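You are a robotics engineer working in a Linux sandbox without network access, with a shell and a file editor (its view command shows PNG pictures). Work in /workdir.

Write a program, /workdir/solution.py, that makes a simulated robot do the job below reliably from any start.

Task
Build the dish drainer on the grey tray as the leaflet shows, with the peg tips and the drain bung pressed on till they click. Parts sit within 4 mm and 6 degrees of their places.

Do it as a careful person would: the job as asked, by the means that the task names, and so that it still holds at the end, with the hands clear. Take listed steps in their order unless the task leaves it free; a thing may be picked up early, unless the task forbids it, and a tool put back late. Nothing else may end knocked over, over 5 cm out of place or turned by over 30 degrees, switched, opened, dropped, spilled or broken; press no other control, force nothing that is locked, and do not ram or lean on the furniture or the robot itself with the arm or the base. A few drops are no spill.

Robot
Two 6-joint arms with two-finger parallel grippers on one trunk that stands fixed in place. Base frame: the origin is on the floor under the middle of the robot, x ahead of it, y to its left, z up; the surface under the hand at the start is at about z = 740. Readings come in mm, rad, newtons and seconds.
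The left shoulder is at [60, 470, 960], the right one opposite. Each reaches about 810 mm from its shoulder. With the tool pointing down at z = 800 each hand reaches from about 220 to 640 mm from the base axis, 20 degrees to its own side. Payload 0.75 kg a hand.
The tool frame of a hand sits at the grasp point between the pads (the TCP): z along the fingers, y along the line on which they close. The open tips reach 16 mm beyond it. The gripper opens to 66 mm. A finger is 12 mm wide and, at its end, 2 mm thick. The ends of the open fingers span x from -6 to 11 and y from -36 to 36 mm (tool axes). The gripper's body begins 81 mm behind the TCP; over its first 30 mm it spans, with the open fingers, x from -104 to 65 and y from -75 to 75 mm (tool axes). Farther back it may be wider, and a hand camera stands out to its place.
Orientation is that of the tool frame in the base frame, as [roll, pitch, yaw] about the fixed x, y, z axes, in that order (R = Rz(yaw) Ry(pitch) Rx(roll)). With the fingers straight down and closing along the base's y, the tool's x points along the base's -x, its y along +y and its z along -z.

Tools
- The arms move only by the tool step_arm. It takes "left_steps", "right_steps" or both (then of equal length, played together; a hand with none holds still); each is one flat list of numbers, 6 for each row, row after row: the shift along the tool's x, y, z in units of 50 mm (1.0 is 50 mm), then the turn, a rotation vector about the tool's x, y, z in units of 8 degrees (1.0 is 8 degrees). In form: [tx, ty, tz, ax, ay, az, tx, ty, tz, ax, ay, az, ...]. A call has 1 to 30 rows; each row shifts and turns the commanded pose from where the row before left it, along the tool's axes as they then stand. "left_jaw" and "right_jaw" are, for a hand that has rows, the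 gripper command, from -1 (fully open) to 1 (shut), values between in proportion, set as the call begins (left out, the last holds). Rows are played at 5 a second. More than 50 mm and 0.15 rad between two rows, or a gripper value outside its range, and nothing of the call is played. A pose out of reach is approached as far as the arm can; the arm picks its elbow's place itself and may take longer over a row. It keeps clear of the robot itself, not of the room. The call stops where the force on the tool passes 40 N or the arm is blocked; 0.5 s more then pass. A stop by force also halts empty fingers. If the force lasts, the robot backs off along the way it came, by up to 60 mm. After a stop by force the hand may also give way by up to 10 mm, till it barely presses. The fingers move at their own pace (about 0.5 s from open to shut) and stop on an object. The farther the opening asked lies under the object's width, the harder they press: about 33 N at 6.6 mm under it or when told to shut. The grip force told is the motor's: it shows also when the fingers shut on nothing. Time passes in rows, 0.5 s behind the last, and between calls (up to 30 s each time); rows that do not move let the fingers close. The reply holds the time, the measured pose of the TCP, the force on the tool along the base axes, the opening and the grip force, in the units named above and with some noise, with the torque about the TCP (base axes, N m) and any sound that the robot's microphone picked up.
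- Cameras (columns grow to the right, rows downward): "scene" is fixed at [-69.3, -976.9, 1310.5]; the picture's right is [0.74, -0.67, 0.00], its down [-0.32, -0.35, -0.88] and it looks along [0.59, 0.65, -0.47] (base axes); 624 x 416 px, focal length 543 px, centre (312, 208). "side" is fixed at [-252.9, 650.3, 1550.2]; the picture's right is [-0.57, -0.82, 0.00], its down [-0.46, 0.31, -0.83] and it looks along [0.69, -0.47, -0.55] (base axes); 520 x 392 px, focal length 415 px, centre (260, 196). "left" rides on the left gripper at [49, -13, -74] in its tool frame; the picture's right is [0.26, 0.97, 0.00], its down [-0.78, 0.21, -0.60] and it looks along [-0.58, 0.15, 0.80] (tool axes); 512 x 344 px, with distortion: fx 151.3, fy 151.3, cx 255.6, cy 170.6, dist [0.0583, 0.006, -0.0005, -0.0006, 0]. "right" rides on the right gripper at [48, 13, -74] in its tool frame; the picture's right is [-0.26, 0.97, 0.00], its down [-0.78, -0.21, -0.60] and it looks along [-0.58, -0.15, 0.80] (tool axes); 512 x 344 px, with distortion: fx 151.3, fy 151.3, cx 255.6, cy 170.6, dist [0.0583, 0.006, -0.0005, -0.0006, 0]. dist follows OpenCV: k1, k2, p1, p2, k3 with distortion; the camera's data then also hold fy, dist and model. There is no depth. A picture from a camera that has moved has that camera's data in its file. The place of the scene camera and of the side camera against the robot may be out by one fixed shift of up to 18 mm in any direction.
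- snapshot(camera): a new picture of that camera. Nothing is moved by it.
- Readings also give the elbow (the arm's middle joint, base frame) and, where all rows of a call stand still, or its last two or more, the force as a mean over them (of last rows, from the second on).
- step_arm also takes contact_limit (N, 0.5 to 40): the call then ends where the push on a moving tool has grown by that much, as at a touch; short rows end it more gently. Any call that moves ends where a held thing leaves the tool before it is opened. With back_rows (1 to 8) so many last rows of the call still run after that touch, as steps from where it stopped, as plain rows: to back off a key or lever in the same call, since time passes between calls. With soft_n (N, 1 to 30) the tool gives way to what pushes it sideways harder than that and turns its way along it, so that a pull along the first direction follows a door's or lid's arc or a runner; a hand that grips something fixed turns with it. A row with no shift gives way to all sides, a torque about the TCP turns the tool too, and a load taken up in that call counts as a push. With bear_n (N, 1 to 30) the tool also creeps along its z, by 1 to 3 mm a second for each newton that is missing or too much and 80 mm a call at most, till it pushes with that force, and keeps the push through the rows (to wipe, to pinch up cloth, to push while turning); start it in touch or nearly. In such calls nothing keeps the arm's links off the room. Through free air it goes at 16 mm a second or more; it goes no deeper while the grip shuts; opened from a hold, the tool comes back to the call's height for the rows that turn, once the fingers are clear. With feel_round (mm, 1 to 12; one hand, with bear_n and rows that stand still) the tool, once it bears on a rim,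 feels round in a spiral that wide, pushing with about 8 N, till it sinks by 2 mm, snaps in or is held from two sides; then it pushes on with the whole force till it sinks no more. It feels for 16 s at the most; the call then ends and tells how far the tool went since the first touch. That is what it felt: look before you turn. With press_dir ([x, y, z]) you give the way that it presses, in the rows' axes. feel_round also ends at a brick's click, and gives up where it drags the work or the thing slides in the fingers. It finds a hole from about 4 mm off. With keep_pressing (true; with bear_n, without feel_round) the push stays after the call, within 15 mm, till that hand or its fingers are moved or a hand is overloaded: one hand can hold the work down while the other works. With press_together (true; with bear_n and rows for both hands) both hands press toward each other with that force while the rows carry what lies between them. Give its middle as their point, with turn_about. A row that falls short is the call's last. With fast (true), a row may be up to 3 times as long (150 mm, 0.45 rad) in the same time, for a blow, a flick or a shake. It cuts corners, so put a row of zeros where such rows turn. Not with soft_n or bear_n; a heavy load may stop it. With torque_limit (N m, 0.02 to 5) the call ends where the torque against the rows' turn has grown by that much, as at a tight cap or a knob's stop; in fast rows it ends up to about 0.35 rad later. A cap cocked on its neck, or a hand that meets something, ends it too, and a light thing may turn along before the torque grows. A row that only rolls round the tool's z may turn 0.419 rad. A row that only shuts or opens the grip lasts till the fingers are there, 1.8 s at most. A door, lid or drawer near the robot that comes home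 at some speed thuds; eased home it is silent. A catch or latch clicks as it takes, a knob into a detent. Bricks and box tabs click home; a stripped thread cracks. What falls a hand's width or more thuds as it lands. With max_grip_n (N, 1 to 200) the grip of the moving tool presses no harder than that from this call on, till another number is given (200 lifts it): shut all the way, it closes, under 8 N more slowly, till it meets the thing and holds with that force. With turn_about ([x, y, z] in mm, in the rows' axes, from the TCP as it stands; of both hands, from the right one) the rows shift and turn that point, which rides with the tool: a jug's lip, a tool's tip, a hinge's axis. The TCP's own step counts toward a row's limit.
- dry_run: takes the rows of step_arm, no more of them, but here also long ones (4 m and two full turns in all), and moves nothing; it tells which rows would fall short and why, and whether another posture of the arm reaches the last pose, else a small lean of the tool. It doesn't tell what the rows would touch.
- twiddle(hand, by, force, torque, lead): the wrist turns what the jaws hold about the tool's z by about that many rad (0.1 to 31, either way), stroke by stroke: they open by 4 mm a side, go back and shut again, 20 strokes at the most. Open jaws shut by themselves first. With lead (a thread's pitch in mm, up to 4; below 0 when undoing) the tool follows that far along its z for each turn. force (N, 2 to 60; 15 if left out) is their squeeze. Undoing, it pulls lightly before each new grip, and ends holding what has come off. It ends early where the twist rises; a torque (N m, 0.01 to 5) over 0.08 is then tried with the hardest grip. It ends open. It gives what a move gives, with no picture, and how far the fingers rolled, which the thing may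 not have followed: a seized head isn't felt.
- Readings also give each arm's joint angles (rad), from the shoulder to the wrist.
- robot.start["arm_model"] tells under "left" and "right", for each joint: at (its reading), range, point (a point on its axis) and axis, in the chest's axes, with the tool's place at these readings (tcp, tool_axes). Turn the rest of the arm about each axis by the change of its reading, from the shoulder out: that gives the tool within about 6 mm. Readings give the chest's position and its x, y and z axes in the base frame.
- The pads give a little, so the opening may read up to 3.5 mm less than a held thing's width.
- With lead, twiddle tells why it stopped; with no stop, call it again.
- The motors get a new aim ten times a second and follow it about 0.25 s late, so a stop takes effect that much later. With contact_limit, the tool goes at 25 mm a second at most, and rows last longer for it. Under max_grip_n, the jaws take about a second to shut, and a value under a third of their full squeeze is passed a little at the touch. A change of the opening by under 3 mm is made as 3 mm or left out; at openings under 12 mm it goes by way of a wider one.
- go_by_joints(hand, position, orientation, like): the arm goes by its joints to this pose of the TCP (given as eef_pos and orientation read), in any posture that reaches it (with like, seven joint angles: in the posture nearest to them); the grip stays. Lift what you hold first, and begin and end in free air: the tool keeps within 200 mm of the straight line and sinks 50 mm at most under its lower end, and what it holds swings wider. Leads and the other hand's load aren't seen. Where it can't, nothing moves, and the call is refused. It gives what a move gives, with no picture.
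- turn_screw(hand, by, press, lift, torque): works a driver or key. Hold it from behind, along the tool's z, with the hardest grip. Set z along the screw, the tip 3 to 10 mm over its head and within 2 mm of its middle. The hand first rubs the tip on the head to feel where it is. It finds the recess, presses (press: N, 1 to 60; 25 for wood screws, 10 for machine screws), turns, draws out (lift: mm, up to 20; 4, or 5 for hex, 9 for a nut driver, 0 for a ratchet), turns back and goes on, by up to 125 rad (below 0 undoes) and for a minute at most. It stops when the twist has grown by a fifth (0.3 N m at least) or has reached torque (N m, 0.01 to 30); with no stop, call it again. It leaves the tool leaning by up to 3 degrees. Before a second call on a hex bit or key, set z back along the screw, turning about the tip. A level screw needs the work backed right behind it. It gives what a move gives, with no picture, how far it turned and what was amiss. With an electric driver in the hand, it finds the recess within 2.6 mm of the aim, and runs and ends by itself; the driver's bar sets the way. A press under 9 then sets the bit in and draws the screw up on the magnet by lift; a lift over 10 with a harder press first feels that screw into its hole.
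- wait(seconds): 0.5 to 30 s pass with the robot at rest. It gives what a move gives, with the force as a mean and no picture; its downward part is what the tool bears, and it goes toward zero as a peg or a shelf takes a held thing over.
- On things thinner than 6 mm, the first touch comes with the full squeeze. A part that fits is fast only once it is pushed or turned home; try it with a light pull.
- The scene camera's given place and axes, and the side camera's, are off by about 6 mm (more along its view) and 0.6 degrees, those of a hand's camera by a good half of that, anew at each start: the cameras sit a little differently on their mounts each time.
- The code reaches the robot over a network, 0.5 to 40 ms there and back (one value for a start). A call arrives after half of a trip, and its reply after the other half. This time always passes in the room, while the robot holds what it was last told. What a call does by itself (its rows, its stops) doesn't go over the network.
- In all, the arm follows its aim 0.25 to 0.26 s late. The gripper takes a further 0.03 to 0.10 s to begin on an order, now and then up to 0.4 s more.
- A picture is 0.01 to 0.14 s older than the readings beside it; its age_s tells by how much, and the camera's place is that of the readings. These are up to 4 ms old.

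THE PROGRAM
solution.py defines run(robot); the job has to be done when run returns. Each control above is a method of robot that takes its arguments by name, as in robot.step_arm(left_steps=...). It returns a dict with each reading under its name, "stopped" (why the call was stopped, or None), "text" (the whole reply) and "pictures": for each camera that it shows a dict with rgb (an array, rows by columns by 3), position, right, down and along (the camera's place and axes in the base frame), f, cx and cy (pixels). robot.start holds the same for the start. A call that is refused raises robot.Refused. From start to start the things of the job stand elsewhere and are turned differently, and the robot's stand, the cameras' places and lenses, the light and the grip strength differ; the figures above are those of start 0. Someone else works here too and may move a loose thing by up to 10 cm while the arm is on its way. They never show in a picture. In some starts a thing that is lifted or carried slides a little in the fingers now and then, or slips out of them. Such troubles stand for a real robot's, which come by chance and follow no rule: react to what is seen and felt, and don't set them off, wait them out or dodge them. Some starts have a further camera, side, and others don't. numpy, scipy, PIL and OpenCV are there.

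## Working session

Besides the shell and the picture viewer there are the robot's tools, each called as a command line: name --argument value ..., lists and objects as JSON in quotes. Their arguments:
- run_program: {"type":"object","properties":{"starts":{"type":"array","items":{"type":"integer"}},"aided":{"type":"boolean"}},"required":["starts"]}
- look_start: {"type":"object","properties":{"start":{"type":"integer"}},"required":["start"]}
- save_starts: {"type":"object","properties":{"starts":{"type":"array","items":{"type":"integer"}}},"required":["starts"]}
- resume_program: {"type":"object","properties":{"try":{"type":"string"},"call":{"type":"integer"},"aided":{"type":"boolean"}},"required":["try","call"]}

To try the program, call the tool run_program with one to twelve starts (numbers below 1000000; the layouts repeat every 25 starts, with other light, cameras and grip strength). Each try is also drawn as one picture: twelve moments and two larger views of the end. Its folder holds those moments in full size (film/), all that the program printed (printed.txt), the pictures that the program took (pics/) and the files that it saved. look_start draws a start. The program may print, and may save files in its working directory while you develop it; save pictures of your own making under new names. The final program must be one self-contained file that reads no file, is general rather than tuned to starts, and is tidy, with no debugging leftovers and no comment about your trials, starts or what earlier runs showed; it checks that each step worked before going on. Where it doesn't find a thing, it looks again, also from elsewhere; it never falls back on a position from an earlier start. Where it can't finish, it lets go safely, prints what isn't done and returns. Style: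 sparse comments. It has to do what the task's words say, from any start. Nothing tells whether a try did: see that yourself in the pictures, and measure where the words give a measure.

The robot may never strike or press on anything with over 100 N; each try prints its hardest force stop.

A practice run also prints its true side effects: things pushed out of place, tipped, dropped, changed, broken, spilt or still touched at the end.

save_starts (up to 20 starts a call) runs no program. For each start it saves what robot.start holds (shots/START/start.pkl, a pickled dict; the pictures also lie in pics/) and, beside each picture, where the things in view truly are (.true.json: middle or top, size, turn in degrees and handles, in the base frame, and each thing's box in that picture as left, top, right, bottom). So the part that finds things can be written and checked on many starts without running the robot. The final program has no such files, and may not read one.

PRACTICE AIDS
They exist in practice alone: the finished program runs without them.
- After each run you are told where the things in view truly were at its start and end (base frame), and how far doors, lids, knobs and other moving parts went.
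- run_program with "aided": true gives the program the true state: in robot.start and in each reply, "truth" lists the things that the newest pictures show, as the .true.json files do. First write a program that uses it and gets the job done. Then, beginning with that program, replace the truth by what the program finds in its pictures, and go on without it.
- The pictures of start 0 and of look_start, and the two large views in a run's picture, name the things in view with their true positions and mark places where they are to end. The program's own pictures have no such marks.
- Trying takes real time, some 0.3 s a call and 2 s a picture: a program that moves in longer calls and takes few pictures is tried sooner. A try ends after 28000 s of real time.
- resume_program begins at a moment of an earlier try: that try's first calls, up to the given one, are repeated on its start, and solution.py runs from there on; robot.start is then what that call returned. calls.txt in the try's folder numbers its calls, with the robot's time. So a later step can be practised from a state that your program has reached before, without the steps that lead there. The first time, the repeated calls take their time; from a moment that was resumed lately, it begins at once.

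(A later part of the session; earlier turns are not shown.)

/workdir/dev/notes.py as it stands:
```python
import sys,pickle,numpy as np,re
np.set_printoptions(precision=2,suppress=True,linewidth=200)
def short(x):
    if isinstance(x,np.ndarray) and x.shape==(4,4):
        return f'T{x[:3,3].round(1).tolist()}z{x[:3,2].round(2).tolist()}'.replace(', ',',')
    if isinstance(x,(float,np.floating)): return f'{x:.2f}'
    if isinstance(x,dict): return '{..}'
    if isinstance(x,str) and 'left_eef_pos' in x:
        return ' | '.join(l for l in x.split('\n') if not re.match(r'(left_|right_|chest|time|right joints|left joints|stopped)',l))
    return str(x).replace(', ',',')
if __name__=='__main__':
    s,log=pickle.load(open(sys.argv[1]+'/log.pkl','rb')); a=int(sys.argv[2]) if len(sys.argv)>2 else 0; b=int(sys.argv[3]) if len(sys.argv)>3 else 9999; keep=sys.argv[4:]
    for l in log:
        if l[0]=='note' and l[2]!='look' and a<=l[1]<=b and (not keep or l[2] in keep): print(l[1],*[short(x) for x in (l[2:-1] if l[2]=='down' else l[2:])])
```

```bash
cd /workdir; cat dev/src/c_vision.py
```

```text
SWELL = 0.3  # pixels by which blur and light can make a thing look stouter or slimmer
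USUAL = {'mat': 0.78, 'holder': 0.72, 'tray': 0.66, 'hoop rail': 0.78, 'peg rail': 0.78, 'hoop': 0.54, 'peg': 0.58,
         'tip': 0.72, 'bung': 0.6, 'cup': 0.7, 'strainer': 0.6, 'finger+': 0.8, 'finger-': 0.8}


def outline(marks, eye, up):
    """Where the marks lie as seen from the eye, their outward directions, their tints and how plainly they face it."""
    points, along, radius = marks[:, :3], marks[:, 3:6], marks[:, 12]
    sight = eye[..., None, :] - points
    across = sight - along * dot(sight, along)[..., None]
    slants = np.array([dot(unit(sight), marks[:, k:k + 3]) for k in (6, 9)])
    first, second = slants > 0.04
    plain = np.where((slants > 0.04) & (slants < 0.15), 0.3, 1).prod(0)
    lean, across = np.minimum(radius / np.maximum(norm(across), 1e-6), 1)[..., None], unit(across)
    points = points + radius[:, None] * (across * lean + cross(along, across) * np.sqrt(1 - lean ** 2))
    along = np.where((first | (radius > 0))[..., None], along, -along)
    tint = np.where(first & second, marks[:, 14], marks[:, 15]).astype(int)
    light = first * (up @ marks[:, 6:9].T) - second * (up @ marks[:, 9:12].T)
    tint = np.where(tint == LIT, BRIGHT * (light > 0.4) + DARK * (light < -0.4), tint)
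    tint[(tint == PALE) & (np.abs(light) < 0.7)] = WARM
    return points, along, tint, plain * (first | second | ((radius > 0) & (lean[..., 0] < 0.85)))


def hidden(eye, points, things):
    """Which points have a solid between them and the eye."""
    far = norm(points - eye)
    rays = (points - eye) / far[:, None]
    result = np.zeros(len(points), bool)
    rods = [np.zeros((0, 8))]
    if not len(points):
        return result
    for thing in things:
        T, grow = thing.T, thing.margin
        for planes in thing.shape.hulls:
            normals = planes[:, :3] @ T[:3, :3].T
            height = normals @ (eye - T[:3, 3]) + planes[:, 3] - grow
            rate = normals @ rays.T + 1e-9
            meets = -height[:, None] / rate
            enter = np.where(rate < 0, meets, 0).max(0)
            result |= (enter < np.where(rate > 0, meets, 1e9).min(0)) & (enter < far - 0.5)
        own = thing.shape.rods
        if len(own):
            rods.append(np.hstack([carry(T, own[:, :3]), carry(T, own[:, 3:6]), own[:, 6:] * (1, 0) + grow]))
    rods = np.vstack(rods)
    length, axis = norm(rods[:, 3:6] - rods[:, :3]), unit(rods[:, 3:6] - rods[:, :3])
    height = dot(eye - rods[:, :3], axis)
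    aside = eye - rods[:, :3] - axis * height[:, None]
    rate, b = rays @ axis.T + 1e-9, rays @ aside.T
    a = 1 - rate * rate + 1e-9
    root = b * b - a * (dot(aside, aside) - rods[:, 6] ** 2)
    i, j = np.nonzero(root > 0)
    a, b, root = a[i, j], b[i, j], np.sqrt(root[i, j])
    ends = np.array([-rods[j, 7] - height[j], length[j] + rods[j, 7] - height[j]]) / rate[i, j]
    enter, leave = np.maximum((-b - root) / a, ends.min(0)), np.minimum((root - b) / a, ends.max(0))
    result[i[(enter < leave) & (leave > 0) & (enter < far[i] - 0.5)]] = True
    return result


def edge_strength(change, tint):
    """From 0 to 1: how much a relative change of colour, going outward, is like the expected edge."""
    size = np.sqrt(np.abs(2 * dot(change, change) - 5 * dot(change, TINTS[BRIGHT]) ** 2))
    agrees = np.clip(0.5 - dot(change, TINTS[tint]) / (0.25 * size + 0.004), 0.1, 1)
    return size ** 2 / (size ** 2 + 0.035 ** 2) * np.where(tint == ANY, np.float32(0.8), agrees)


@functools.lru_cache(4)
def smoothed(view):
    return cv2.GaussianBlur(view.rgb.astype(np.float32), (0, 0), 0.55)


@functools.lru_cache(4)
def slopes(view, blur):
    soft = cv2.GaussianBlur(np.log(smoothed(view) + 40), (0, 0), blur)
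    return [cv2.Sobel(soft, cv2.CV_32F, i, 1 - i, ksize=1, scale=0.2 + 0.25 * blur) for i in (1, 0)]


class View:
    """One picture; its camera is a frame of the map."""

    def __init__(self, picture, camera):
        self.camera, self.rgb = camera, picture['rgb']
        self.focal = np.array([picture['f'], picture.get('fy', picture['f'])])
        self.centre = np.array([picture['cx'], picture['cy']])
        self.lens = np.array(picture.get('dist', np.zeros(5)), float)
        self.clear = np.pad(np.ones(np.subtract(self.rgb.shape[:2], 6), np.uint8), 3)
        self.fingers, self.blockers = [], []

    def frozen(self, ground, explained):
        """The same picture, with the camera fixed to the ground and with the fingers and the explained pixels struck out."""
        result = copy.copy(self)
        result.camera, result.clear = Fixture(ground, self.camera.T), self.clear.copy()
        result.fingers = [placed(finger.kind, finger.T, finger.margin) for finger in self.fingers]
        result.clear[tuple(explained.round().astype(int).T[::-1])] = 0
        for finger in self.fingers:
            for corners in finger.shape.corners:
                points = carry(inv(self.camera.T) @ finger.T, (corners[:, None] + corners).reshape(-1, 3) / 2)
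                outline_pixels = cv2.convexHull(self.project(points[points[:, 2] > 5]).clip(-999, 999).astype(np.int32))
                cv2.fillConvexPoly(result.clear, outline_pixels, 0)
        result.clear = cv2.erode(result.clear, np.ones((7, 7), np.uint8))
        return result

    def project(self, points):
        """Pixels of points given in the camera's frame."""
        depth = np.maximum(points[..., 2], 1e-3)
        x, y = np.clip(points[..., 0] / depth, -4, 4), np.clip(points[..., 1] / depth, -4, 4)
        r = x * x + y * y
        k1, k2, p1, p2, _ = self.lens.tolist()
        gain = 1 + r * (k1 + r * k2) + 2 * p1 * y + 2 * p2 * x
        (fx, fy), (cx, cy) = self.focal.tolist(), self.centre.tolist()
        return np.stack([(x * gain + p2 * r) * fx + cx, (y * gain + p1 * r) * fy + cy], -1)

    def contains(self, pixels):
        found = cv2.remap(self.clear, np.array(pixels, np.float32, ndmin=3), None, cv2.INTER_NEAREST) if pixels.size else np.zeros(0)
        return found.reshape(pixels.shape[:-1]) > 0

    def trace(self, marks, relative):
        """Marks of a thing at poses relative to the camera: points, pixels, outward normals, weights and tints."""
        eye = -dot(np.swapaxes(relative[..., :3, :3], -1, -2), relative[..., None, :3, 3])
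        points, along, tint, facing = outline(marks, eye, self.camera.T[2, :3] @ relative[..., :3, :3])
        seen = carry(relative, points)
        pixels = self.project(seen)
        step = (self.project(carry(relative, points + along * 0.1)) - pixels) * 10
        weight = np.minimum(norm(step) * marks[:, 13] / 3, 1) * facing * (self.contains(pixels) & (seen[..., 2] > 8))
        return seen, pixels, unit(step)[..., ::-1] * [-1, 1], weight, tint

    def pushes(self, seen, pixels, normals):
        """How far outward the marks move in the picture for a shift along each of the camera's axes."""
        return np.stack([dot(self.project(seen + axis * 0.05) - pixels, normals) / 0.05 for axis in np.eye(3)], 1)

    def nearest_edges(self, pixels, normals, tint, spread):
        """For each mark: how far outward the likeliest edge lies, and its strength."""
        reach = np.ceil(2.5 * spread.max()) + 1
        steps = np.arange(-reach, reach + 0.1, 0.5)
        grid = pixels[:, None] + normals[:, None] * steps[:, None]
        sideways = (normals[:, ::-1] * [-0.9, 0.9])[:, None]
        profile = sum(cv2.remap(smoothed(self), (grid + k * sideways).astype(np.float32), None, cv2.INTER_CUBIC,
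                                borderMode=cv2.BORDER_REPLICATE) for k in (-1, 0, 1)) / 3
        change, steps = profile[:, 2:] - profile[:, :-2], steps[1:-1]
        size = norm(change)
        worth = edge_strength(change / (profile[:, 1:-1] + 40), tint[:, None])
        worth[:, 1:-1] *= (size[:, 1:-1] >= size[:, :-2]) & (size[:, 1:-1] > size[:, 2:])
        best = np.argmax((worth * np.exp(-0.5 * (steps / spread[:, None]) ** 2))[:, 1:-1], axis=1) + 1
        rows = np.arange(len(best))
        a, b, c = (size[rows, best + k] for k in (-1, 0, 1))
        return steps[best] + 0.25 * np.clip((a - c) / np.minimum(a - 2 * b + c, -1e-6), -1, 1), worth[rows, best]

    def response(self, pixels, normals, tint, blur):
        """Edge strength right at the pixels, in the picture blurred so far."""
        gx, gy = (cv2.remap(g, pixels.astype(np.float32), None, cv2.INTER_LINEAR) for g in slopes(self, blur))
        nx, ny = normals[..., :1].astype(np.float32), normals[..., 1:].astype(np.float32)
        across, along = gx * nx + gy * ny, gx * ny - gy * nx
        return edge_strength(across, tint) / (1 + 4 * dot(along, along) / (dot(across, across) + 1e-9))

    def darkness(self, thing):
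        """From 0 to 1: how much of a thing's inside is far darker than the picture's bright parts."""
        shape = thing.shape
        pixels = self.project(carry(inv(self.camera.T) @ thing.T, blend_points(shape.middle, shape.probes[:, :3], 0.5)))
        inner = cv2.remap(smoothed(self), np.float32([pixels]), None, cv2.INTER_LINEAR, borderMode=cv2.BORDER_REPLICATE).max(-1)
        return np.clip(4 - 5 * inner / np.percentile(self.rgb[:120:4, ::4].max(-1), 80), 0, 1).mean()

    def votes(self, kind, T, shifts, blur):
        """The summed edge strength of a thing at pose T, for each shift, and how much of it showed."""
        back, shape = inv(self.camera.T), SHAPES[kind]
        seen, pixels, normals, weight, tint = self.trace(shape.marks[::2], back @ T)
        shown = (weight > 0) & ~hidden(0 * EZ, seen, [placed(kind, back @ T, -0.3)])
        if not shown.any():
            return np.zeros(len(shifts)), 0
        centre = carry(T, shape.middle)
        moves = self.project(carry(back, centre + shifts)) - self.project(carry(back, centre))
        return self.response(pixels[shown] + moves[:, None], normals[shown], tint[shown], blur) @ weight[shown], weight[shown].sum()


class Fixture:
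    """A pose that goes with a frame and has no errors of its own."""

    def __init__(self, parent, T):
        self.parent, self.local, self.twists = parent, inv(parent.T) @ T, parent.twists

    @property
    def T(self):
        return self.parent.T @ self.local


class Frame:
    """A pose in a parent frame, with six error states in the map: shifts and turns about a pivot."""
    shape, margin = None, -0.3

    def __init__(self, chart, parent, local, sigma):
        self.chart, self.states = chart, chart.allot(6)
        self.attach(parent, local, sigma)

    def attach(self, parent, local, sigma, pivot=None):
        self.parent, self.local = parent, local
        self.pivot = np.zeros(3) if pivot is None else carry(inv(local), np.asarray(pivot, float))
        self.chart.reset(self.states, sigma)

    @property
    def T(self):
        return self.local if self.parent is None else self.parent.T @ self.local

    def twists(self):
        """The frame's twist in the world for each state of the map."""
        if self.parent is None:
            result, axes = np.zeros((6, len(self.chart.cov))), np.eye(3)
        else:
            result, axes = self.parent.twists(), self.parent.T[:3, :3].T
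        result[:3, self.states[:3]] = axes.T
        result[:, self.states[3:]] = screw(axes, carry(self.T, self.pivot))
        return result

    def correct(self, change):
        move = spin(change[3:], carry(self.local, self.pivot))
        move[:3, 3] += change[:3]
        self.local = move @ self.local

    def loosen(self, sigma):
        self.chart.cov[self.states, self.states] += np.square(sigma)


class Thing(Frame):
    def __init__(self, chart, kind, parent, local, sigma):
        super().__init__(chart, parent, local, sigma)
        self.kind, self.shape = kind, SHAPES[kind]
        self.match = self.shown = 0
        self.lost, self.level = False, 1
        chart.things.append(self)


class Chart:
    """The map: frames, their joint covariance, and how a picture corrects them."""

    def __init__(self):
        self.cov, self.owners, self.things = np.zeros((0, 0)), [], []
        self.random = np.random.default_rng(0)

    def allot(self, count):
        first = len(self.cov)
        self.cov = np.pad(self.cov, (0, count))
        return np.arange(first, first + count)

    def reset(self, states, sigma):
        self.cov[states, :] = self.cov[:, states] = 0
        self.cov[states, states] = np.square(sigma)

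    def shift(self, change):
        for owner in self.owners + self.things:
            if change[owner.states].any():
                owner.correct(change[owner.states])

    def save(self):
        return self.cov.copy(), [(owner, dict(vars(owner))) for owner in self.owners + self.things]

    def restore(self, saved):
        self.cov = saved[0].copy()
        for owner, values in saved[1]:
            vars(owner).update(values)

    def register(self, view, things, good=0.85, least=0.62, tries=3):
        """Fits things whose common place in the picture is unsure; keeps the best of some tries, if any will do."""
        before = best = self.save()
        for attempt in range(tries + 1):
            self.restore(before)
            self.fit(view, things, self.search(view, things, 700 * attempt) if attempt else None, (4, 3, 2, 1.5, 1.2, 1, 1))
            if quality(things) > least:
                best, least = self.save(), quality(things) + 0.02
            if least > good:
                break
        self.restore(best)
        return best is not before

    def relative_twists(self, view, thing):
        """How the thing moves in the camera's frame with each state."""
        back = inv(view.camera.T)
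        adjoint = np.zeros((6, 6))
        adjoint[:3, :3] = adjoint[3:, 3:] = back[:3, :3]
        adjoint[:3, 3:] = cross(back[:3, 3], back[:3, :3].T).T
        return adjoint @ (thing.twists() - view.camera.twists())

    def visible(self, view, things):
        """For each thing, the marks that should show."""
        camera = view.camera.T
        traces = [view.trace(t.shape.marks, inv(camera) @ t.T) for t in things]
        points = np.vstack([tr[0][tr[3] > 0] for tr in traces])
        owner = np.concatenate([np.full((tr[3] > 0).sum(), t.margin > 0) for t, tr in zip(things, traces)])
        covered = np.zeros(len(points), bool)
        solid = [t for t in self.things if t.margin < 0 and (t in things or not t.lost)]
        covered[~owner] = hidden(camera[:3, 3], carry(camera, points[~owner]), solid + view.fingers + view.blockers)
        covered[owner] = hidden(camera[:3, 3], carry(camera, points[owner]), solid)
        result, first = {}, 0
        for thing, tr in zip(things, traces):
            marks = thing.shape.marks[tr[3] > 0]
            result[thing], first = marks[~covered[first:first + len(marks)]], first + len(marks)
        return result

    def search(self, view, things, count=1200):
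        """Moves the things together to where their edges agree best, as far as their uncertainty allows."""
        camera = inv(view.camera.T)
        traces = [view.trace(m, camera @ t.T) for t, m in self.visible(view, things).items()]
        seen, pixels, normals, weight, tint = (np.concatenate(x) for x in zip(*traces))
        if len(seen) < 12 or weight.sum() < 3:
            return
        pick = self.random.choice(len(seen), min(160, (weight > 0).sum()), replace=False, p=weight / weight.sum())
        twists, middle = self.relative_twists(view, things[0]), seen[pick].mean(0)
        twists[:3] += cross(twists[3:].T, middle).T
        cov = twists @ self.cov @ twists.T + np.diag([1e-4] * 3 + [1e-9] * 3)
        root = np.linalg.cholesky(cov)

        def place(draws):
            moves = draws @ root.T
            return view.project(carry(np.float32(pose(moves[:, :3] + middle, moves[:, 3:])), np.float32(seen[pick] - middle)))

        draws = self.random.normal(size=(count, 6))
        spread = np.median(norm(place(draws[:30]) - pixels[pick]))
        for blur in (5, 3.5, 2.4, 1.6, 1.1, 0.8, 0.8):
            if blur > max(0.6 * spread, 1.1):
                continue
            at = place(draws)
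            score = np.where(view.contains(at), view.response(at, normals[pick], tint[pick], blur), 0.25).mean(1)
            best = draws[np.argsort(0.004 * dot(draws, draws) - score)[:count // 40]]
            parents = best[self.random.integers(len(best), size=(2, count // 2))]
            draws = parents[0] + self.random.normal(size=(count // 2, 1)) * 0.25 * (parents[1] - parents[0])
            draws += self.random.normal(size=draws.shape) * self.random.uniform(0.2, 1.5, (len(draws), 1)) * min(blur / spread, 0.6)
            draws[:len(best)] = best
        moved = self.cov @ twists.T @ np.linalg.solve(cov, root @ best[0])
        self.shift(moved)
        return moved

    def fit(self, view, things=None, moved=None, spreads=(2.5, 2, 1.5, 1.2, 1, 1), keep=True):
        """Corrects the map by the picture's edges. Each thing is told how much of it showed and matched."""
        things = self.things if things is None else things
        moved = np.zeros(len(self.cov)) if moved is None else moved
        for turn, spread in enumerate(spreads):
            if turn in (0, len(spreads) - 2):
                for thing in things:
                    thing.match = thing.shown = 0
                shown = {t: m for t, m in self.visible(view, things).items() if len(m) > 5}
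                if not shown:
                    return
                twists = np.array([self.relative_twists(view, t) for t in shown])
                active = np.flatnonzero(twists.any(axis=(0, 1)))
                twists, size, cov = twists[..., active], len(active), self.cov[:, active]
            camera = inv(view.camera.T)
            traces = [view.trace(m, camera @ t.T) for t, m in shown.items()]
            seen, pixels, normals, weight, tint = (np.concatenate(x) for x in zip(*traces))
            gap, strength = view.nearest_edges(pixels, normals, tint, np.full(len(pixels), spread))
            push = view.pushes(seen, pixels, normals)
            rows = np.hstack([push, cross(seen, push)])
            ends = np.cumsum([0] + [len(m) for m in shown.values()])
            change = np.zeros(len(moved))
            for _ in range(2):
                info, pull = np.zeros((size, size)), np.zeros(size)
                for thing, A, a, b in zip(shown, twists, ends, ends[1:]):
                    J, w = rows[a:b], weight[a:b]
                    miss = gap[a:b] - J @ (A @ change[active])
                    thing.shown, ways = w.sum(), w[:, None] * shown[thing][:, 3:6] ** 2
                    ways *= (ways.sum(0) + 3) ** -0.5
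                    thing.match = (strength[a:b] * np.exp(-(miss / 0.9) ** 2)) @ ways.sum(1) / max(ways.sum(), 1e-6)
                    w = w * strength[a:b] / (1 + (miss / (0.7 * spread)) ** 2) ** 2 / 0.8 ** 2
                    weighted = (J - w @ J / (w.sum() + SWELL ** -2)).T * w
                    own = weighted @ J
                    slack = np.hstack([np.eye(6, 3) * 0.15, screw(np.eye(3), seen[a:b].mean(0)) * 0.001])
                    damp = inv(np.eye(6) + own @ slack @ slack.T)
                    info += A.T @ (damp @ own) @ A
                    pull += A.T @ (damp @ weighted @ gap[a:b])
                shrink = np.eye(size) + info @ cov[active]
                change = cov @ np.linalg.solve(shrink, pull + info @ moved[active]) - moved
            self.shift(change)
            moved = moved + change
        if keep:
            drop = cov @ np.linalg.solve(shrink, info) @ cov.T
            self.cov = self.cov - (drop + drop.T) / 2


def moved_marks(marks, T):
    result = marks.copy()
    result[:, :3] = carry(T, marks[:, :3])
    result[:, 3:12] = (marks[:, 3:12].reshape(-1, 3, 3) @ T[:3, :3].T).reshape(-1, 9)
    return result


def quality(things):
    """How well the things matched, where 1 is usual."""
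    return sum(t.match * t.shown / (USUAL[t.kind] * t.level) for t in things) / (sum(t.shown for t in things) + 3)
```

```bash
cd /workdir; cat dev/h33.py; cd dev; timeout 300 python h33.py 2>&1 | tail -70; cat src/f_arm.py
```

```text
import sys; sys.path.insert(0,'/workdir/dev')
from lib import *
np.set_printoptions(precision=1,suppress=True,linewidth=200)
ok=[];bad=[]
for run in sys.argv[1:]:
    s,log=pickle.load(open(run+'/log.pkl','rb')); cur=None; tries=[]
    for l in log:
        if l[0]!='note': continue
        if l[2]=='plan': cur=l[3]=='hoop'; tries=[]
        if l[2]=='near' and cur: tries.append([l[4][2]])
        if l[2]=='down' and cur and tries: tries[-1].append(l[4][2]-l[3])
        if l[2] in('released','setback') and cur and tries:
            if l[2]=='released': ok.append(tries.pop())
            bad+=tries; cur=None
A=np.array([t for t in ok if len(t)==6]); print(len(ok),len(A)); print(np.percentile(A,[5,25,50,75,90,97,100],axis=0)); print([np.round(t,1).tolist() for t in ok if len(t)!=6])
print('failed'); 
for n in range(2,7): print(n,sum(len(t)==n for t in bad),[np.round(t[1:],1).tolist() for t in bad if len(t)==n][:24])
0 0
Traceback (most recent call last):
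  File "/workdir/dev/h33.py", line 15, in <module>
    A=np.array([t for t in ok if len(t)==6]); print(len(ok),len(A)); print(np.percentile(A,[5,25,50,75,90,97,100],axis=0)); print([np.round(t,1).tolist() for t in ok if len(t)!=6])
                                                                           ~~~~~~~~~~~~~^^^^^^^^^^^^^^^^^^^^^^^^^^^^^^^^^
IndexError: index -1 is out of bounds for axis 0 with size 0
OFFSETS = np.array([15, 10, 10, 45, 25, 50]) * 1e-3
WANDER = 1.2e-3
SAG = np.array([0, 2.72, 1.45, 12, 10, 0]) * 1e-3
FRICTION, LOAD_FRICTION = np.array([2.7, 6.8, 8.8, 3.4, 5, 2.8]) * 1e-3, np.array([0, 1.58, 0, 0, 0, 0]) * 1e-3
GIVE = np.array([6, 4, 3.3, 23, 9, 60]) * 1e-3
OPEN = 66.0


def camera_pose(picture):
    return from_axes(picture['position'], picture['right'], picture['down'], picture['along'])


def eased(length, step):
    """Shares of a way for rows that start and end gently."""
    count = int(length / step) + 1 + (length > 0.5 * step) + (length > 2 * step)
    speed = np.minimum(np.minimum(np.arange(count), np.arange(count)[::-1]) + 1, 3)
    return np.cumsum(speed) / speed.sum()


class Arm:
    """An arm as a frame of the map, which holds what has to be added to the joint readings."""

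    def __init__(self, world, hand):
        start = world.robot.start
        self.world, self.hand, self.links = world, hand, Links(start, hand)
        self.states, self.errors = world.allot(12), np.zeros(12)
        world.reset(self.states, np.r_[OFFSETS, [WANDER] * 6])
        self.aim = self.reading = self.links.angles(start, hand)
        self.home = pose((300, self.links.shoulder[1], 1060), EY * np.pi)
        self.held, self.grip, self.misses, self.turning, self.trim = None, None, 0, np.zeros(6), np.zeros(6)
        picture = world.picture(hand)
        self.mount = inv(read_pose(start, hand)) @ camera_pose(picture)
        self.camera = Frame(world, self, self.mount, [3.5] * 3 + [0.008] * 3)
        self.lens = View(picture, self.camera)
        self.fingers = [Thing(world, kind, self, pose(), [0.1, 0.2, 0.1] + [0.001] * 3) for kind in ('finger+', 'finger-')]
        self.fingers[0].margin = self.fingers[1].margin = 1.5
        self.width = 0
        world.owners += [self, self.camera]
        self.read(start)

    @property
    def bias(self):
        return self.errors[:6] + self.errors[6:]

    def correct(self, change):
        self.errors = self.errors + change
        self.q = self.reading + self.bias
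        self.T = self.links.tool(self.q)
        self.joint_twists = None

    def twists(self):
        if self.joint_twists is None:
            self.joint_twists = np.tile(self.links.twists(self.q), 2)
        result = np.zeros((6, len(self.world.cov)))
        result[:, self.states] = self.joint_twists
        return result

    def turn_to(self, reading):
        """Takes new joint readings; the part of the errors that goes with the posture fades."""
        kept, cov, states = np.exp(-norm(reading - self.reading) / 0.6), self.world.cov, self.states[6:]
        cov[states, :] *= kept
        cov[:, states] *= kept
        cov[states, states] += WANDER ** 2 * (1 - kept ** 2)
        self.reading = reading
        self.correct(np.r_[np.zeros(6), self.errors[6:] * (kept - 1)])

    def read(self, reply):
        self.turn_to(self.links.angles(reply, self.hand))
        for finger, side in zip(self.fingers, (1, -1)):
            finger.local = pose(EY * side * (reply[self.hand + '_width'] - self.width) / 2) @ finger.local
        self.width = reply[self.hand + '_width']
        self.force = np.array(reply.get(self.hand + '_mean force', reply[self.hand + '_ft_force']))

    def snapshot(self):
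        picture = self.world.picture(self.hand)
        self.turn_to(self.links.refine(self.reading, camera_pose(picture) @ inv(self.mount)))
        view = View(picture, self.camera)
        view.reading, view.fingers, view.blockers = self.reading, self.fingers, self.world.other(self).parts(2.5)
        return view

    def parts(self, margin=0):
        return hand_parts(self.width, self.T, margin) + [placed('forearm', self.links.chain(self.q)[2], margin)]

    def aim_for(self, q, turning):
        """The joint command that brings the arm to q against its sag and its friction."""
        load = self.links.weight_torques(q)
        return q - self.bias - SAG * load + (FRICTION + LOAD_FRICTION * np.abs(load)) * np.tanh(turning / 7e-4)

    def push_for(self, force, at):
        """What to add to the joint command for the arm to press with that force at that point."""
        return GIVE * (self.links.twists(self.q).T @ np.r_[force, np.cross(at, force)]) * 1e-3

    def jump(self, aim):
        """Sets the joint command outright, for short moves that have to be exact."""
        T = self.links.tool(aim)
        try:
            reply = self.world.call('go_by_joints', hand=self.hand, position=T[:3, 3].tolist(),
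                                    orientation=Rotation.from_matrix(T[:3, :3]).as_euler('xyz').tolist(),
                                    like=np.insert(aim * self.links.signs, 2, 0).tolist())
        except self.world.robot.Refused:
            return self.play(np.linspace(self.aim, aim, 4)[[1, 2, 3, 3]])
        self.aim = aim
        return reply

    def anchor(self, T=None):
        """Makes the command known again, and lets the arm rest where it is, or at a pose close to that."""
        self.jump(self.aim_for(self.q if T is None else self.links.solve(T), np.zeros(6)))

    def settle(self, T, back):
        """Comes to a pose from a little way back, so that every joint ends turning one known way, and learns the miss."""
        q = self.links.solve(T)
        ahead = q - self.links.solve(pose(back) @ T)
        self.turning = np.where(ahead < 0, -1.0, 1.0)
        self.jump(self.aim_for(q - self.turning * np.maximum(np.abs(ahead), 0.003), -self.turning))
        self.advance(T)
        self.trim = np.clip(self.trim + q - self.q, -0.015, 0.015)

    def advance(self, T, extra=0):
        """Goes on the way it settled."""
        return self.jump(self.aim_for(self.links.solve(T), self.turning) + self.trim + extra)

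    def bear_along(self, poses, forces, at):
        """Goes on from a touch through the poses, pressing at a point with a force for each."""
        aims, path = [], self.links.solve(np.array(poses))
        for last, q, force in zip(path, path[1:], forces):
            self.turning = np.where(np.abs(q - last) > 1e-3, np.sign(q - last), self.turning)
            aims.append(self.aim_for(q, self.turning) + self.trim + self.push_for(force, at))
        return self.play(np.array(aims))

    def play(self, aims, opening=None, **options):
        """Sends joint commands as rows; a stop ends it."""
        if opening is not None:
            options[self.hand + '_jaw'] = float(np.clip(1 - 2 * opening / OPEN, -1, 1))
        aims = np.vstack([np.linspace(a, b, int(self.span(a, b) / 42) + 2)[1:] for a, b in zip([self.aim, *aims], aims)])
        for first in range(0, len(aims), 30):
            poses = self.links.tool(np.vstack([self.aim, aims[first:first + 30]]))
            steps = inv(poses[:-1]) @ poses[1:]
            rows = np.hstack([steps[:, :3, 3] / 50, rotvec(steps) / (8 * DEG)]).round(6)
            reply = self.world.call('step_arm', **{self.hand + '_steps': rows.ravel().tolist()}, **options)
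            self.aim = aims[first:first + 30][-1]
            if reply['stopped']:
                break
        return reply

    def follow(self, path, opening=None, rest=1, **options):
        """Goes through true joint angles, one row each."""
        aims, last, turning, self.trim = [], self.q, np.zeros(6), np.zeros(6)
        for q in path:
            turning = q - last if (q != last).any() else turning
            aims.append(self.aim_for(q, turning))
            last = q
        return self.play(np.array(aims + aims[-1:] * rest), opening, **options)

    def nearest(self, T):
        """Joint angles for the pose, or for one near it that is within easy reach."""
        way = T[:3, 3] - T[:3, 2] * self.links.palm - self.links.shoulder
        q = self.links.solve(pose(-unit(way) * max(norm(way) - 585, 0)) @ T)
        return np.clip(q, self.links.low + 0.11, self.links.high - 0.11)

    def span(self, start, end):
        """How far the tool goes between two postures; a turn counts as its arc at 300 mm."""
        poses = self.links.tool(np.linspace(start, end, 13))
        steps = inv(poses[:-1]) @ poses[1:]
        return 12 * max(norm(steps[:, :3, 3]).max(), 300 * norm(rotvec(steps)).max())

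    def swing(self, start, end, step=34):
        """Joint angles on the straight way between two postures."""
        return list(start + (end - start) * eased(max(self.span(start, end), 150 * np.abs(end - start).max()), step)[:, None])

    def line(self, start, end, step=20):
        """Joint angles on the straight way between two tool poses."""
        shift, turn = offset(start, end)
        shares = eased(max(norm(shift), 300 * norm(turn)), step)
        return list(self.links.solve(np.array([blend(start, end, share) for share in shares])))
```

```bash
cd /workdir; for r in 151 153 158 163 168; do echo == $r; bash dev/n.sh runs/016_start$r 0 3000 setback | cut -c1-150; done; cat dev/n.sh; cat dev/ov2.py | head -40
```

```text
== 151
471 setback the hoop did not go in
670 setback the hoop did not go in
690 setback the grip missed the hoop
711 setback the grip missed the hoop
732 setback the grip missed the hoop
753 setback the grip missed the hoop
774 setback the grip missed the hoop
797 setback the grip missed the hoop
820 setback the grip missed the hoop
843 setback the grip missed the hoop
== 153
180 setback the peg rail slipped out
350 setback the hoop slipped out
427 setback the hoop is caught
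454 setback the hoop is caught
478 setback the grip missed the hoop
505 setback the hoop slipped out
532 setback the hoop is caught
556 setback the grip missed the hoop
572 setback the hoop is not where it was
596 setback the hoop is caught
== 158
66 setback the hoop rail slipped out
505 setback the hoop is held badly
516 setback the hoop is held badly
522 setback the hoop is held badly
528 setback the hoop is held badly
534 setback the hoop is held badly
540 setback the hoop is held badly
546 setback the hoop is held badly
552 setback the hoop is held badly
558 setback the hoop is held badly
== 163
209 setback the peg rail slipped out
329 setback the hoop did not go in
828 setback no hoop can be brought there
836 setback no hoop can be brought there
844 setback no hoop can be brought there
852 setback no hoop can be brought there
860 setback no hoop can be brought there
868 setback no hoop can be brought there
876 setback no hoop can be brought there
884 setback no hoop can be brought there
== 168
68 setback the hoop rail slipped out
403 setback the holder is not where it was
479 setback the grip missed the hoop
488 setback the hoop slipped out
498 setback the tip is not where it was
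727 setback the peg is not where it was
741 setback the peg is not where it was
755 setback the peg is not where it was
825 setback the peg is not where it was
891 setback no peg can be brought there
#!/bin/bash
python /workdir/dev/notes.py "$@" | sed 's/np.float64//g; s/\([0-9]\.[0-9][0-9]\)[0-9]*/\1/g; s/  */ /g' | cut -c1-${W:-130}
import sys; sys.path.insert(0,'/workdir/dev')
from ov import *
ims=[];lab=[]
for a in sys.argv[1:]:
    r,n=a.split(':'); s,log,L=looks(glob.glob('runs/'+r.replace('_','_start'))[0]); d=not n.endswith('r'); n=max(k for k in L if k<=int(n.rstrip('r')))
    ims.append(draw(*L[n][:3],z=2,crop=(0,0,512,230) if os.environ.get("F") else (70,0,440,210),dots=d)); lab.append(a)
sheet(ims,2,'dev/v/a.png',labels=lab)
```

```bash
cd /workdir; bash dev/n.sh runs/016_start153 300 600 plan setback find | cut -c1-170; echo; bash dev/n.sh runs/016_start168 380 500 plan setback find | cut -c1-170;  bash dev/n.sh runs/016_start163 700 840 plan setback find released rechecked| cut -c1-170; ls runs/016_start153 runs/016_start153/film
```

```text
312 plan hoop {..}
335 plan hoop {..}
350 setback the hoop slipped out
358 find hoop 9 0.69 T[469.9,-19.8,753.8]z[-0.06,-1.0,0.03] 3
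363 find hoop 9 0.40 T[421.1,-186.5,753.9]z[0.01,1.0,-0.0] 2
363 find hoop 9 0.43 T[422.1,-189.7,753.9]z[0.01,1.0,-0.01] 5
367 find hoop 9 0.45 T[424.3,-196.2,756.0]z[0.01,1.0,0.07] 2
367 find hoop 9 0.56 T[424.6,-196.4,756.0]z[0.0,1.0,0.07] 7
371 find hoop 9 0.61 T[424.8,-196.2,756.0]z[0.0,1.0,0.07] 2
405 find hoop 9 0.67 T[534.1,-189.3,753.9]z[-0.02,1.0,-0.0] 25
410 find hoop 9 0.64 T[531.0,-195.9,755.0]z[-0.01,1.0,0.07] 2
410 find hoop 9 0.72 T[531.5,-195.8,755.0]z[-0.01,1.0,0.07] 27
414 find hoop 9 0.70 T[530.6,-192.9,755.1]z[-0.01,1.0,0.07] 2
414 plan hoop {..}
427 setback the hoop is caught
438 find tray 15 1.02 T[468.6,-269.0,751.2]z[-0.01,-0.0,1.0] 3
438 plan hoop {..}
454 setback the hoop is caught
465 find tray 15 1.03 T[467.7,-271.6,751.3]z[-0.01,-0.0,1.0] 3
465 plan hoop {..}
478 setback the grip missed the hoop
488 find hoop 9 0.82 T[523.7,-202.7,758.5]z[0.0,1.0,0.04] 3
492 find hoop 9 0.67 T[521.1,-199.1,758.6]z[0.01,1.0,0.04] 2
492 plan hoop {..}
505 setback the hoop slipped out
515 find hoop 9 0.62 T[524.8,-202.0,756.1]z[-0.0,1.0,0.07] 3
519 find hoop 9 0.80 T[524.9,-197.9,756.3]z[-0.01,1.0,0.07] 2
519 plan hoop {..}
532 setback the hoop is caught
543 find tray 15 1.21 T[467.1,-272.6,751.1]z[-0.01,0.0,1.0] 3
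543 plan hoop {..}
556 setback the grip missed the hoop
566 find hoop 9 0.84 T[526.4,-202.7,762.9]z[0.01,1.0,-0.03] 3
570 find hoop 9 0.89 T[526.4,-202.4,762.9]z[0.01,1.0,-0.03] 2
570 plan hoop {..}
572 setback the hoop is not where it was
582 find hoop 9 0.97 T[526.5,-202.7,762.8]z[0.01,1.0,-0.03] 3
582 plan hoop {..}
596 setback the hoop is caught

386 plan hoop {..}
403 setback the holder is not where it was
416 find holder 5 0.19 T[382.4,-25.6,753.0]z[-0.0,0.0,1.0] 3
450 find holder 5 0.31 T[417.0,-203.5,753.1]z[0.0,0.0,1.0] 19
454 find holder 5 0.40 T[425.7,-297.3,753.1]z[-0.0,0.0,1.0] 2
454 find holder 5 0.27 T[417.2,-204.0,753.1]z[0.0,-0.0,1.0] 21
454 plan hoop {..}
479 setback the grip missed the hoop
486 plan hoop {..}
488 setback the hoop slipped out
496 find hoop 11 0.98 T[346.0,9.9,756.1]z[0.71,0.7,0.0] 3
496 plan hoop {..}
498 setback the tip is not where it was
715 released hoop [-0.09 -0.04 -0.04] 0.93 97.95 False
715 plan hoop {..}
746 plan hoop {..}
812 released hoop [ 0.06 0. -0. ] 0.23 105.08 False
818 rechecked hoop [ 0. -0. 0.] 0.18 2
824 find hoop 11 0.76 T[242.5,-217.1,778.7]z[1.0,-0.09,0.04] 3
828 find hoop 11 0.93 T[242.3,-217.1,778.8]z[1.0,-0.09,0.04] 2
828 setback no hoop can be brought there
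836 find hoop 11 0.96 T[242.4,-216.6,778.7]z[0.99,-0.1,0.04] 3
836 setback no hoop can be brought there
runs/016_start153:
calls.txt
film
film.png
log.pkl
pics
printed.txt
solution.py

runs/016_start153/film:
00_0s.png
01_20s.png
02_45s.png
03_134s.png
04_187s.png
05_232s.png
06_292s.png
07_361s.png
08_452s.png
09_635s.png
10_802s.png
11_977s.png
```

```bash
cd /workdir; F=1 python dev/ov2.py 016_163:828r 016_163:826 016_153:358 016_153:355r 016_153:582 016_153:580r
```

```text
(no output)
```

View /workdir/dev/v/a.png

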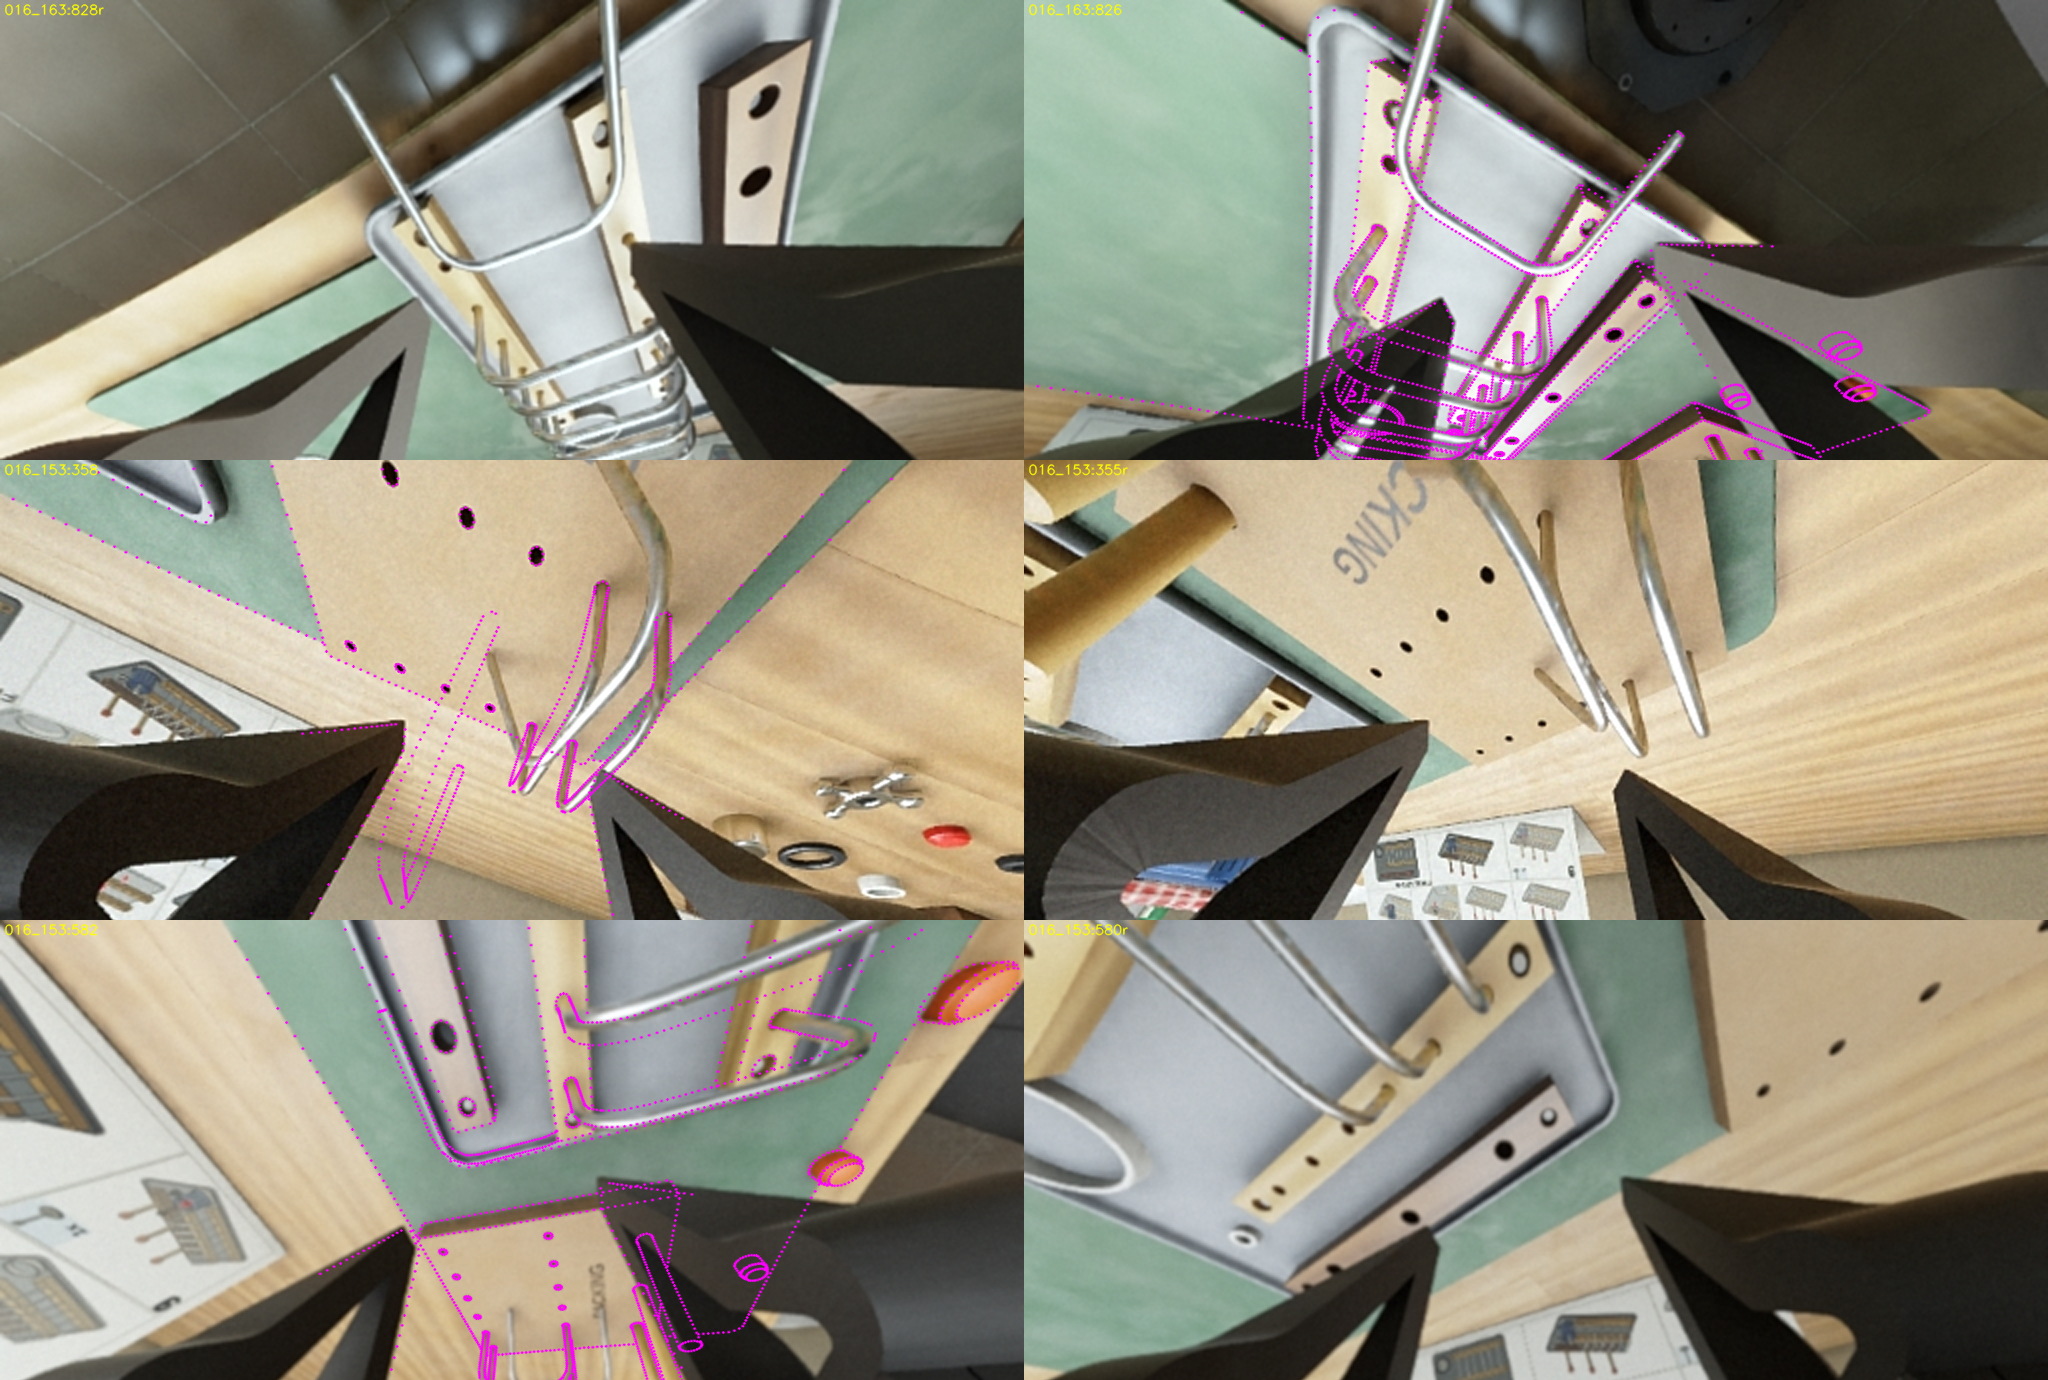

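```bash
cd /workdir; cat dev/g1.py; cat dev/fake.py; sed -n 1,241p dev/src/b_shapes.py | grep -n "tray" ; sed -n '/^class D/,/^$/p' dev/src/b_shapes.py
```

```text
"""per-grip setting costs for hoops in a layout"""
import sys; sys.path.insert(0,'/workdir/dev')
from fake import *
np.set_printoptions(precision=0,suppress=True,linewidth=200)
def desc(g,arm=None):
    G=g.T; pinch=carry(G,EZ*g.depth); lean=np.arctan2(-G[0,2],-G[2,2])/DEG; roll=np.arcsin(G[2,1])/DEG
    return f"x{pinch[0]:4.0f} z{pinch[2]:3.0f} lean{lean:4.0f} roll{roll:4.0f}"+(f" cam{(G@arm.camera.local)[:3,3]}" if arm else '')
def setup(st,upto):
    r=Fake(st); w=B(r); w.st=st; w.out=[]; w.missing,w.clicked,w.failures=set(),set(),collections.Counter(); w.survey(); w.steps=w.list_steps()
    for s in w.steps[:upto]:
        p=sorted(w.free(s.kind),key=lambda t:t.T[1,3])[0]; p.attach(w.mat,inv(w.mat.T)@w.seat(s),[1]*6); s.part=p; w.pin(s,p)
    return w
if __name__=='__main__':
  for st in map(int,sys.argv[2:]):
    w=setup(st,3+int(sys.argv[1])); s=w.steps[3+int(sys.argv[1])]; goal=w.seat(s); t=sorted(w.free('hoop'),key=lambda t:t.T[1,3])[0]
    print('layout',st,'tray',w.tray.T[:3,3],round(np.arctan2(w.tray.T[1,0],w.tray.T[0,0])/DEG),'seat',goal[:3,3],'hoop',t.T[:3,3])
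    for arm in w.arms:
        cl=np.array(usual_clumsiness(arm,'hoop')); c,tools=w.offers(arm,t,goal,34,None,cl)
        for i in np.argsort(c)[:9 if arm is w.right else 1]:
            if c[i]<NEVER: print('  ',arm.hand[0],f'{c[i]:.1f} own {GRIPS["hoop"][i].cost:.1f} clumsy {cl[i]:.1f} blind {blindness(arm,"hoop",GRIPS["hoop"][i]):.2f} strain {strain(arm,tools[i]):.1f}',desc(GRIPS['hoop'][i],arm))
"""Logic test: perfect arms, no vision. python dev/fake.py starts..."""
import sys; sys.path.insert(0,'/workdir/dev')
from lib import *
import json
SAG*=0; FRICTION*=0; LOAD_FRICTION*=0; GIVE*=0.1
NAME={'drainer tray':'tray','cutlery cup':'cup','lift out strainer':'strainer','peg tip':'tip'}
class Refused(Exception): pass
class Fake:
    Refused=Refused
    def __init__(s,st):
        s.start=pickle.load(open(f'/workdir/shots/{st}/start.pkl','rb')); s.L={h:Links(s.start,h) for h in('left','right')}
        s.q={h:s.L[h].angles(s.start,h) for h in s.L}; s.w={h:66. for h in s.L}; s.expect={}; s.n=0; s.rows=0
    def snapshot(s,camera): return s.start
    def reply(s):
        r=dict(stopped=None,text=''); s.n+=1
        for h in s.L:
            T=s.L[h].tool(s.q[h]); r[h+'_eef_pos']=T[:3,3]; r[h+'_orientation']=Rotation.from_matrix(T[:3,:3]).as_euler('xyz')
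            r[h+'_joint angles']=np.insert(s.q[h]*s.L[h].signs,2,0); r[h+'_width']=s.w[h]; r[h+'_ft_force']=[0,0,0]
        return r
    def go_by_joints(s,hand,position,orientation,like):
        s.q[hand]=np.array(like)[JOINTS]*s.L[hand].signs; return s.reply()
    def step_arm(s,**k):
        for h in s.L:
            if h+'_steps' in k:
                T=s.L[h].tool(s.q[h]); rows=np.reshape(k[h+'_steps'],(-1,6)); s.rows+=len(rows)
                assert len(rows)<=30 and norm(rows[:,:3]).max()<=1 and norm(rows[:,3:]).max()*8*DEG<=.15
                for r in rows: T=T@pose(r[:3]*50,r[3:]*8*DEG)
                s.q[h]=s.L[h].solve(T)
                if h+'_jaw' in k: o=(1-k[h+'_jaw'])*33; s.w[h]=o if o>1 else s.expect[h]
        return s.reply()
def truth(st):
    T={}
    for f in glob.glob(f'/workdir/shots/{st}/pics/*.true.json'):
        d=json.load(open(f)); d=d if isinstance(d,list) else d.get('things',d)
        for t in d: T[(t['name'],tuple(np.round(t['centre'])))]=t
    return list(T.values())
FOUND=pickle.load(open('/workdir/dev/found.pkl','rb')) if os.path.exists('/workdir/dev/found.pkl') else {}
class B(Builder):
    def survey(w):
        T=truth(w.st); H=[t for t in T if t['name']=='plate hoop']
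        w.mat=Thing(w,'mat',None,pose((*np.mean([t['centre'] for t in H],0)[:2],750),EZ*(H[0]['yaw']+90)*DEG),[1]*6); w.holder=Thing(w,'holder',w.mat,pose(),[1]*6)
        for kind,slots in (('hoop',HOOP_SLOTS),('peg',PEG_SLOTS)):
            for S in slots: Thing(w,kind,w.holder,S,[1]*6)
        add=lambda k,X: Thing(w,k,w.mat,inv(w.mat.T)@X,[1]*6)
        if w.st%25 in FOUND:
            for k,X in FOUND[w.st%25]: add(k,X)
        else:
            for t in T:
                k=NAME.get(t['name'],t['name'])
                if k in LOOSE or k=='tray':
                    add(k,w.top_outward(k,pose(t['centre'],EZ*t['yaw']*DEG)@pose(turn=EX*t['tilt']*DEG)@pose(-SHAPES[k].middle)))
            for p in ((-230,100,0),(-200,20,0))[:3-len(w.parts('tip'))]: Thing(w,'tip',w.mat,pose(p),[1]*6)
            Thing(w,'bung',w.mat,pose((-235,-640,0)),[1]*6)
        w.tray=w.parts('tray')[0]
    def look(w,arm,*u):
        for t in w.things: t.match,t.shown=.8,50
    def freeze(w,v): pass
    def locate(w,t): t.lost=False; return True
    def close_on(w,arm,thing,grip,rel): w.robot.expect[arm.hand]=grip.width; super().close_on(arm,thing,grip,rel)
    def trace(w,*a):
        if a[0]=='push': w.clicks+=1
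        if a[0]=='side': w.out.append(f'({a[1]:.1f}'+')')
        if a[0]=='plan':
            p=a[2]; g=p.grip; w.out.append(a[1][0]+('r' if 'rail' in a[1] else '')+':'+f"{p.arm.hand[0].upper()}{'>' if hasattr(p,'passing') else '_' if hasattr(p,'stop') else ''}{p.cost:.0f}")
            if a[1]=='hoop' and not hasattr(p,'passing'):
                e=(g.T@p.arm.camera.local)[:3,3]; w.out[-1]+=f'/{abs(e[1])/e[2]:.2f}'
            if hasattr(p,'stop'): w.out[-1]+=f'@{p.stop[0,3]:.0f},{p.stop[1,3]:.0f},{np.degrees(np.arccos(p.stop[2,2])):.0f}'
        if a[0]=='setback':
            w.out.append('['+a[1]+']')
            if sum(o[0]=='[' for o in w.out)>3: raise KeyError
if __name__=='__main__':
    for st in map(int,sys.argv[1:]):
        r=Fake(st); w=B(r); w.st=st; w.out=[]; t0=time.time()
        try: w.build(); w.finish()
        except KeyError: pass
        print(st,*w.out,'pending',len(w.review()),'calls',r.n,'rows',r.rows,f'{time.time()-t0:.0f}s',flush=True)
106:def tray_shape():
214:        'tray': tray_shape(), 'hoop': hoop_shape(), 'peg': peg, 'cup': cup, 'tip': tip, 'bung': bung,
class D:
    floor, rim_z, rim_x, rim_y, rim_r = 5, 15, 160, 110, 17.4
    pin_r, pin_top, pin_z, pin_h = 4.2, 3, 17, 22
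    hx, hy0, hy1, hp, py, pp = -36, -76, 20, 104, 80, 118
    ring_x, ring_y, ring_r, ring_ri, ring_z = 118, -58, 32.2, 28.7, 18
    boss_x, boss_y, boss_r, boss_ri, boss_z = 122, 28, 8, 4, 13.3
    pinhole, hole, peghole = 4.63, 3.2, 6.2
    ho_x0, ho_x1, ho_y, ho_z = -147.4, 64.8, 104, 22
    mat_x0, mat_x1, mat_y0, mat_y1 = -250.3, 77.5, -749, 129.5
    hoop_w, hoop_z, hoop_c, hoop_r = 48, 88, 23.3, 3
    peg_r, peg_top = 6, 5.2
    tip_r, tip_z, tip_r1, tip_r2, tip_ri, peg_h = 10, 11.4, 10, 8, 6.3, 117.3
    cup_ri, str_t, str_r, knob_r, knob_z, knob_z2 = 25, 4, 3.9, 8.1, 78.7, 87.6
    bung_r, bung_z, bung_r2, bung_h, bung_ri = 12, 11, 5.9, 21.2, 8.3
    fax, faz, fbx, fbz, ffx, ffy, fox, foy, fay = 4.7, 16.4, -4.7, 14.7, -29.4, 7.6, 16.8, 24.3, 2.3
```

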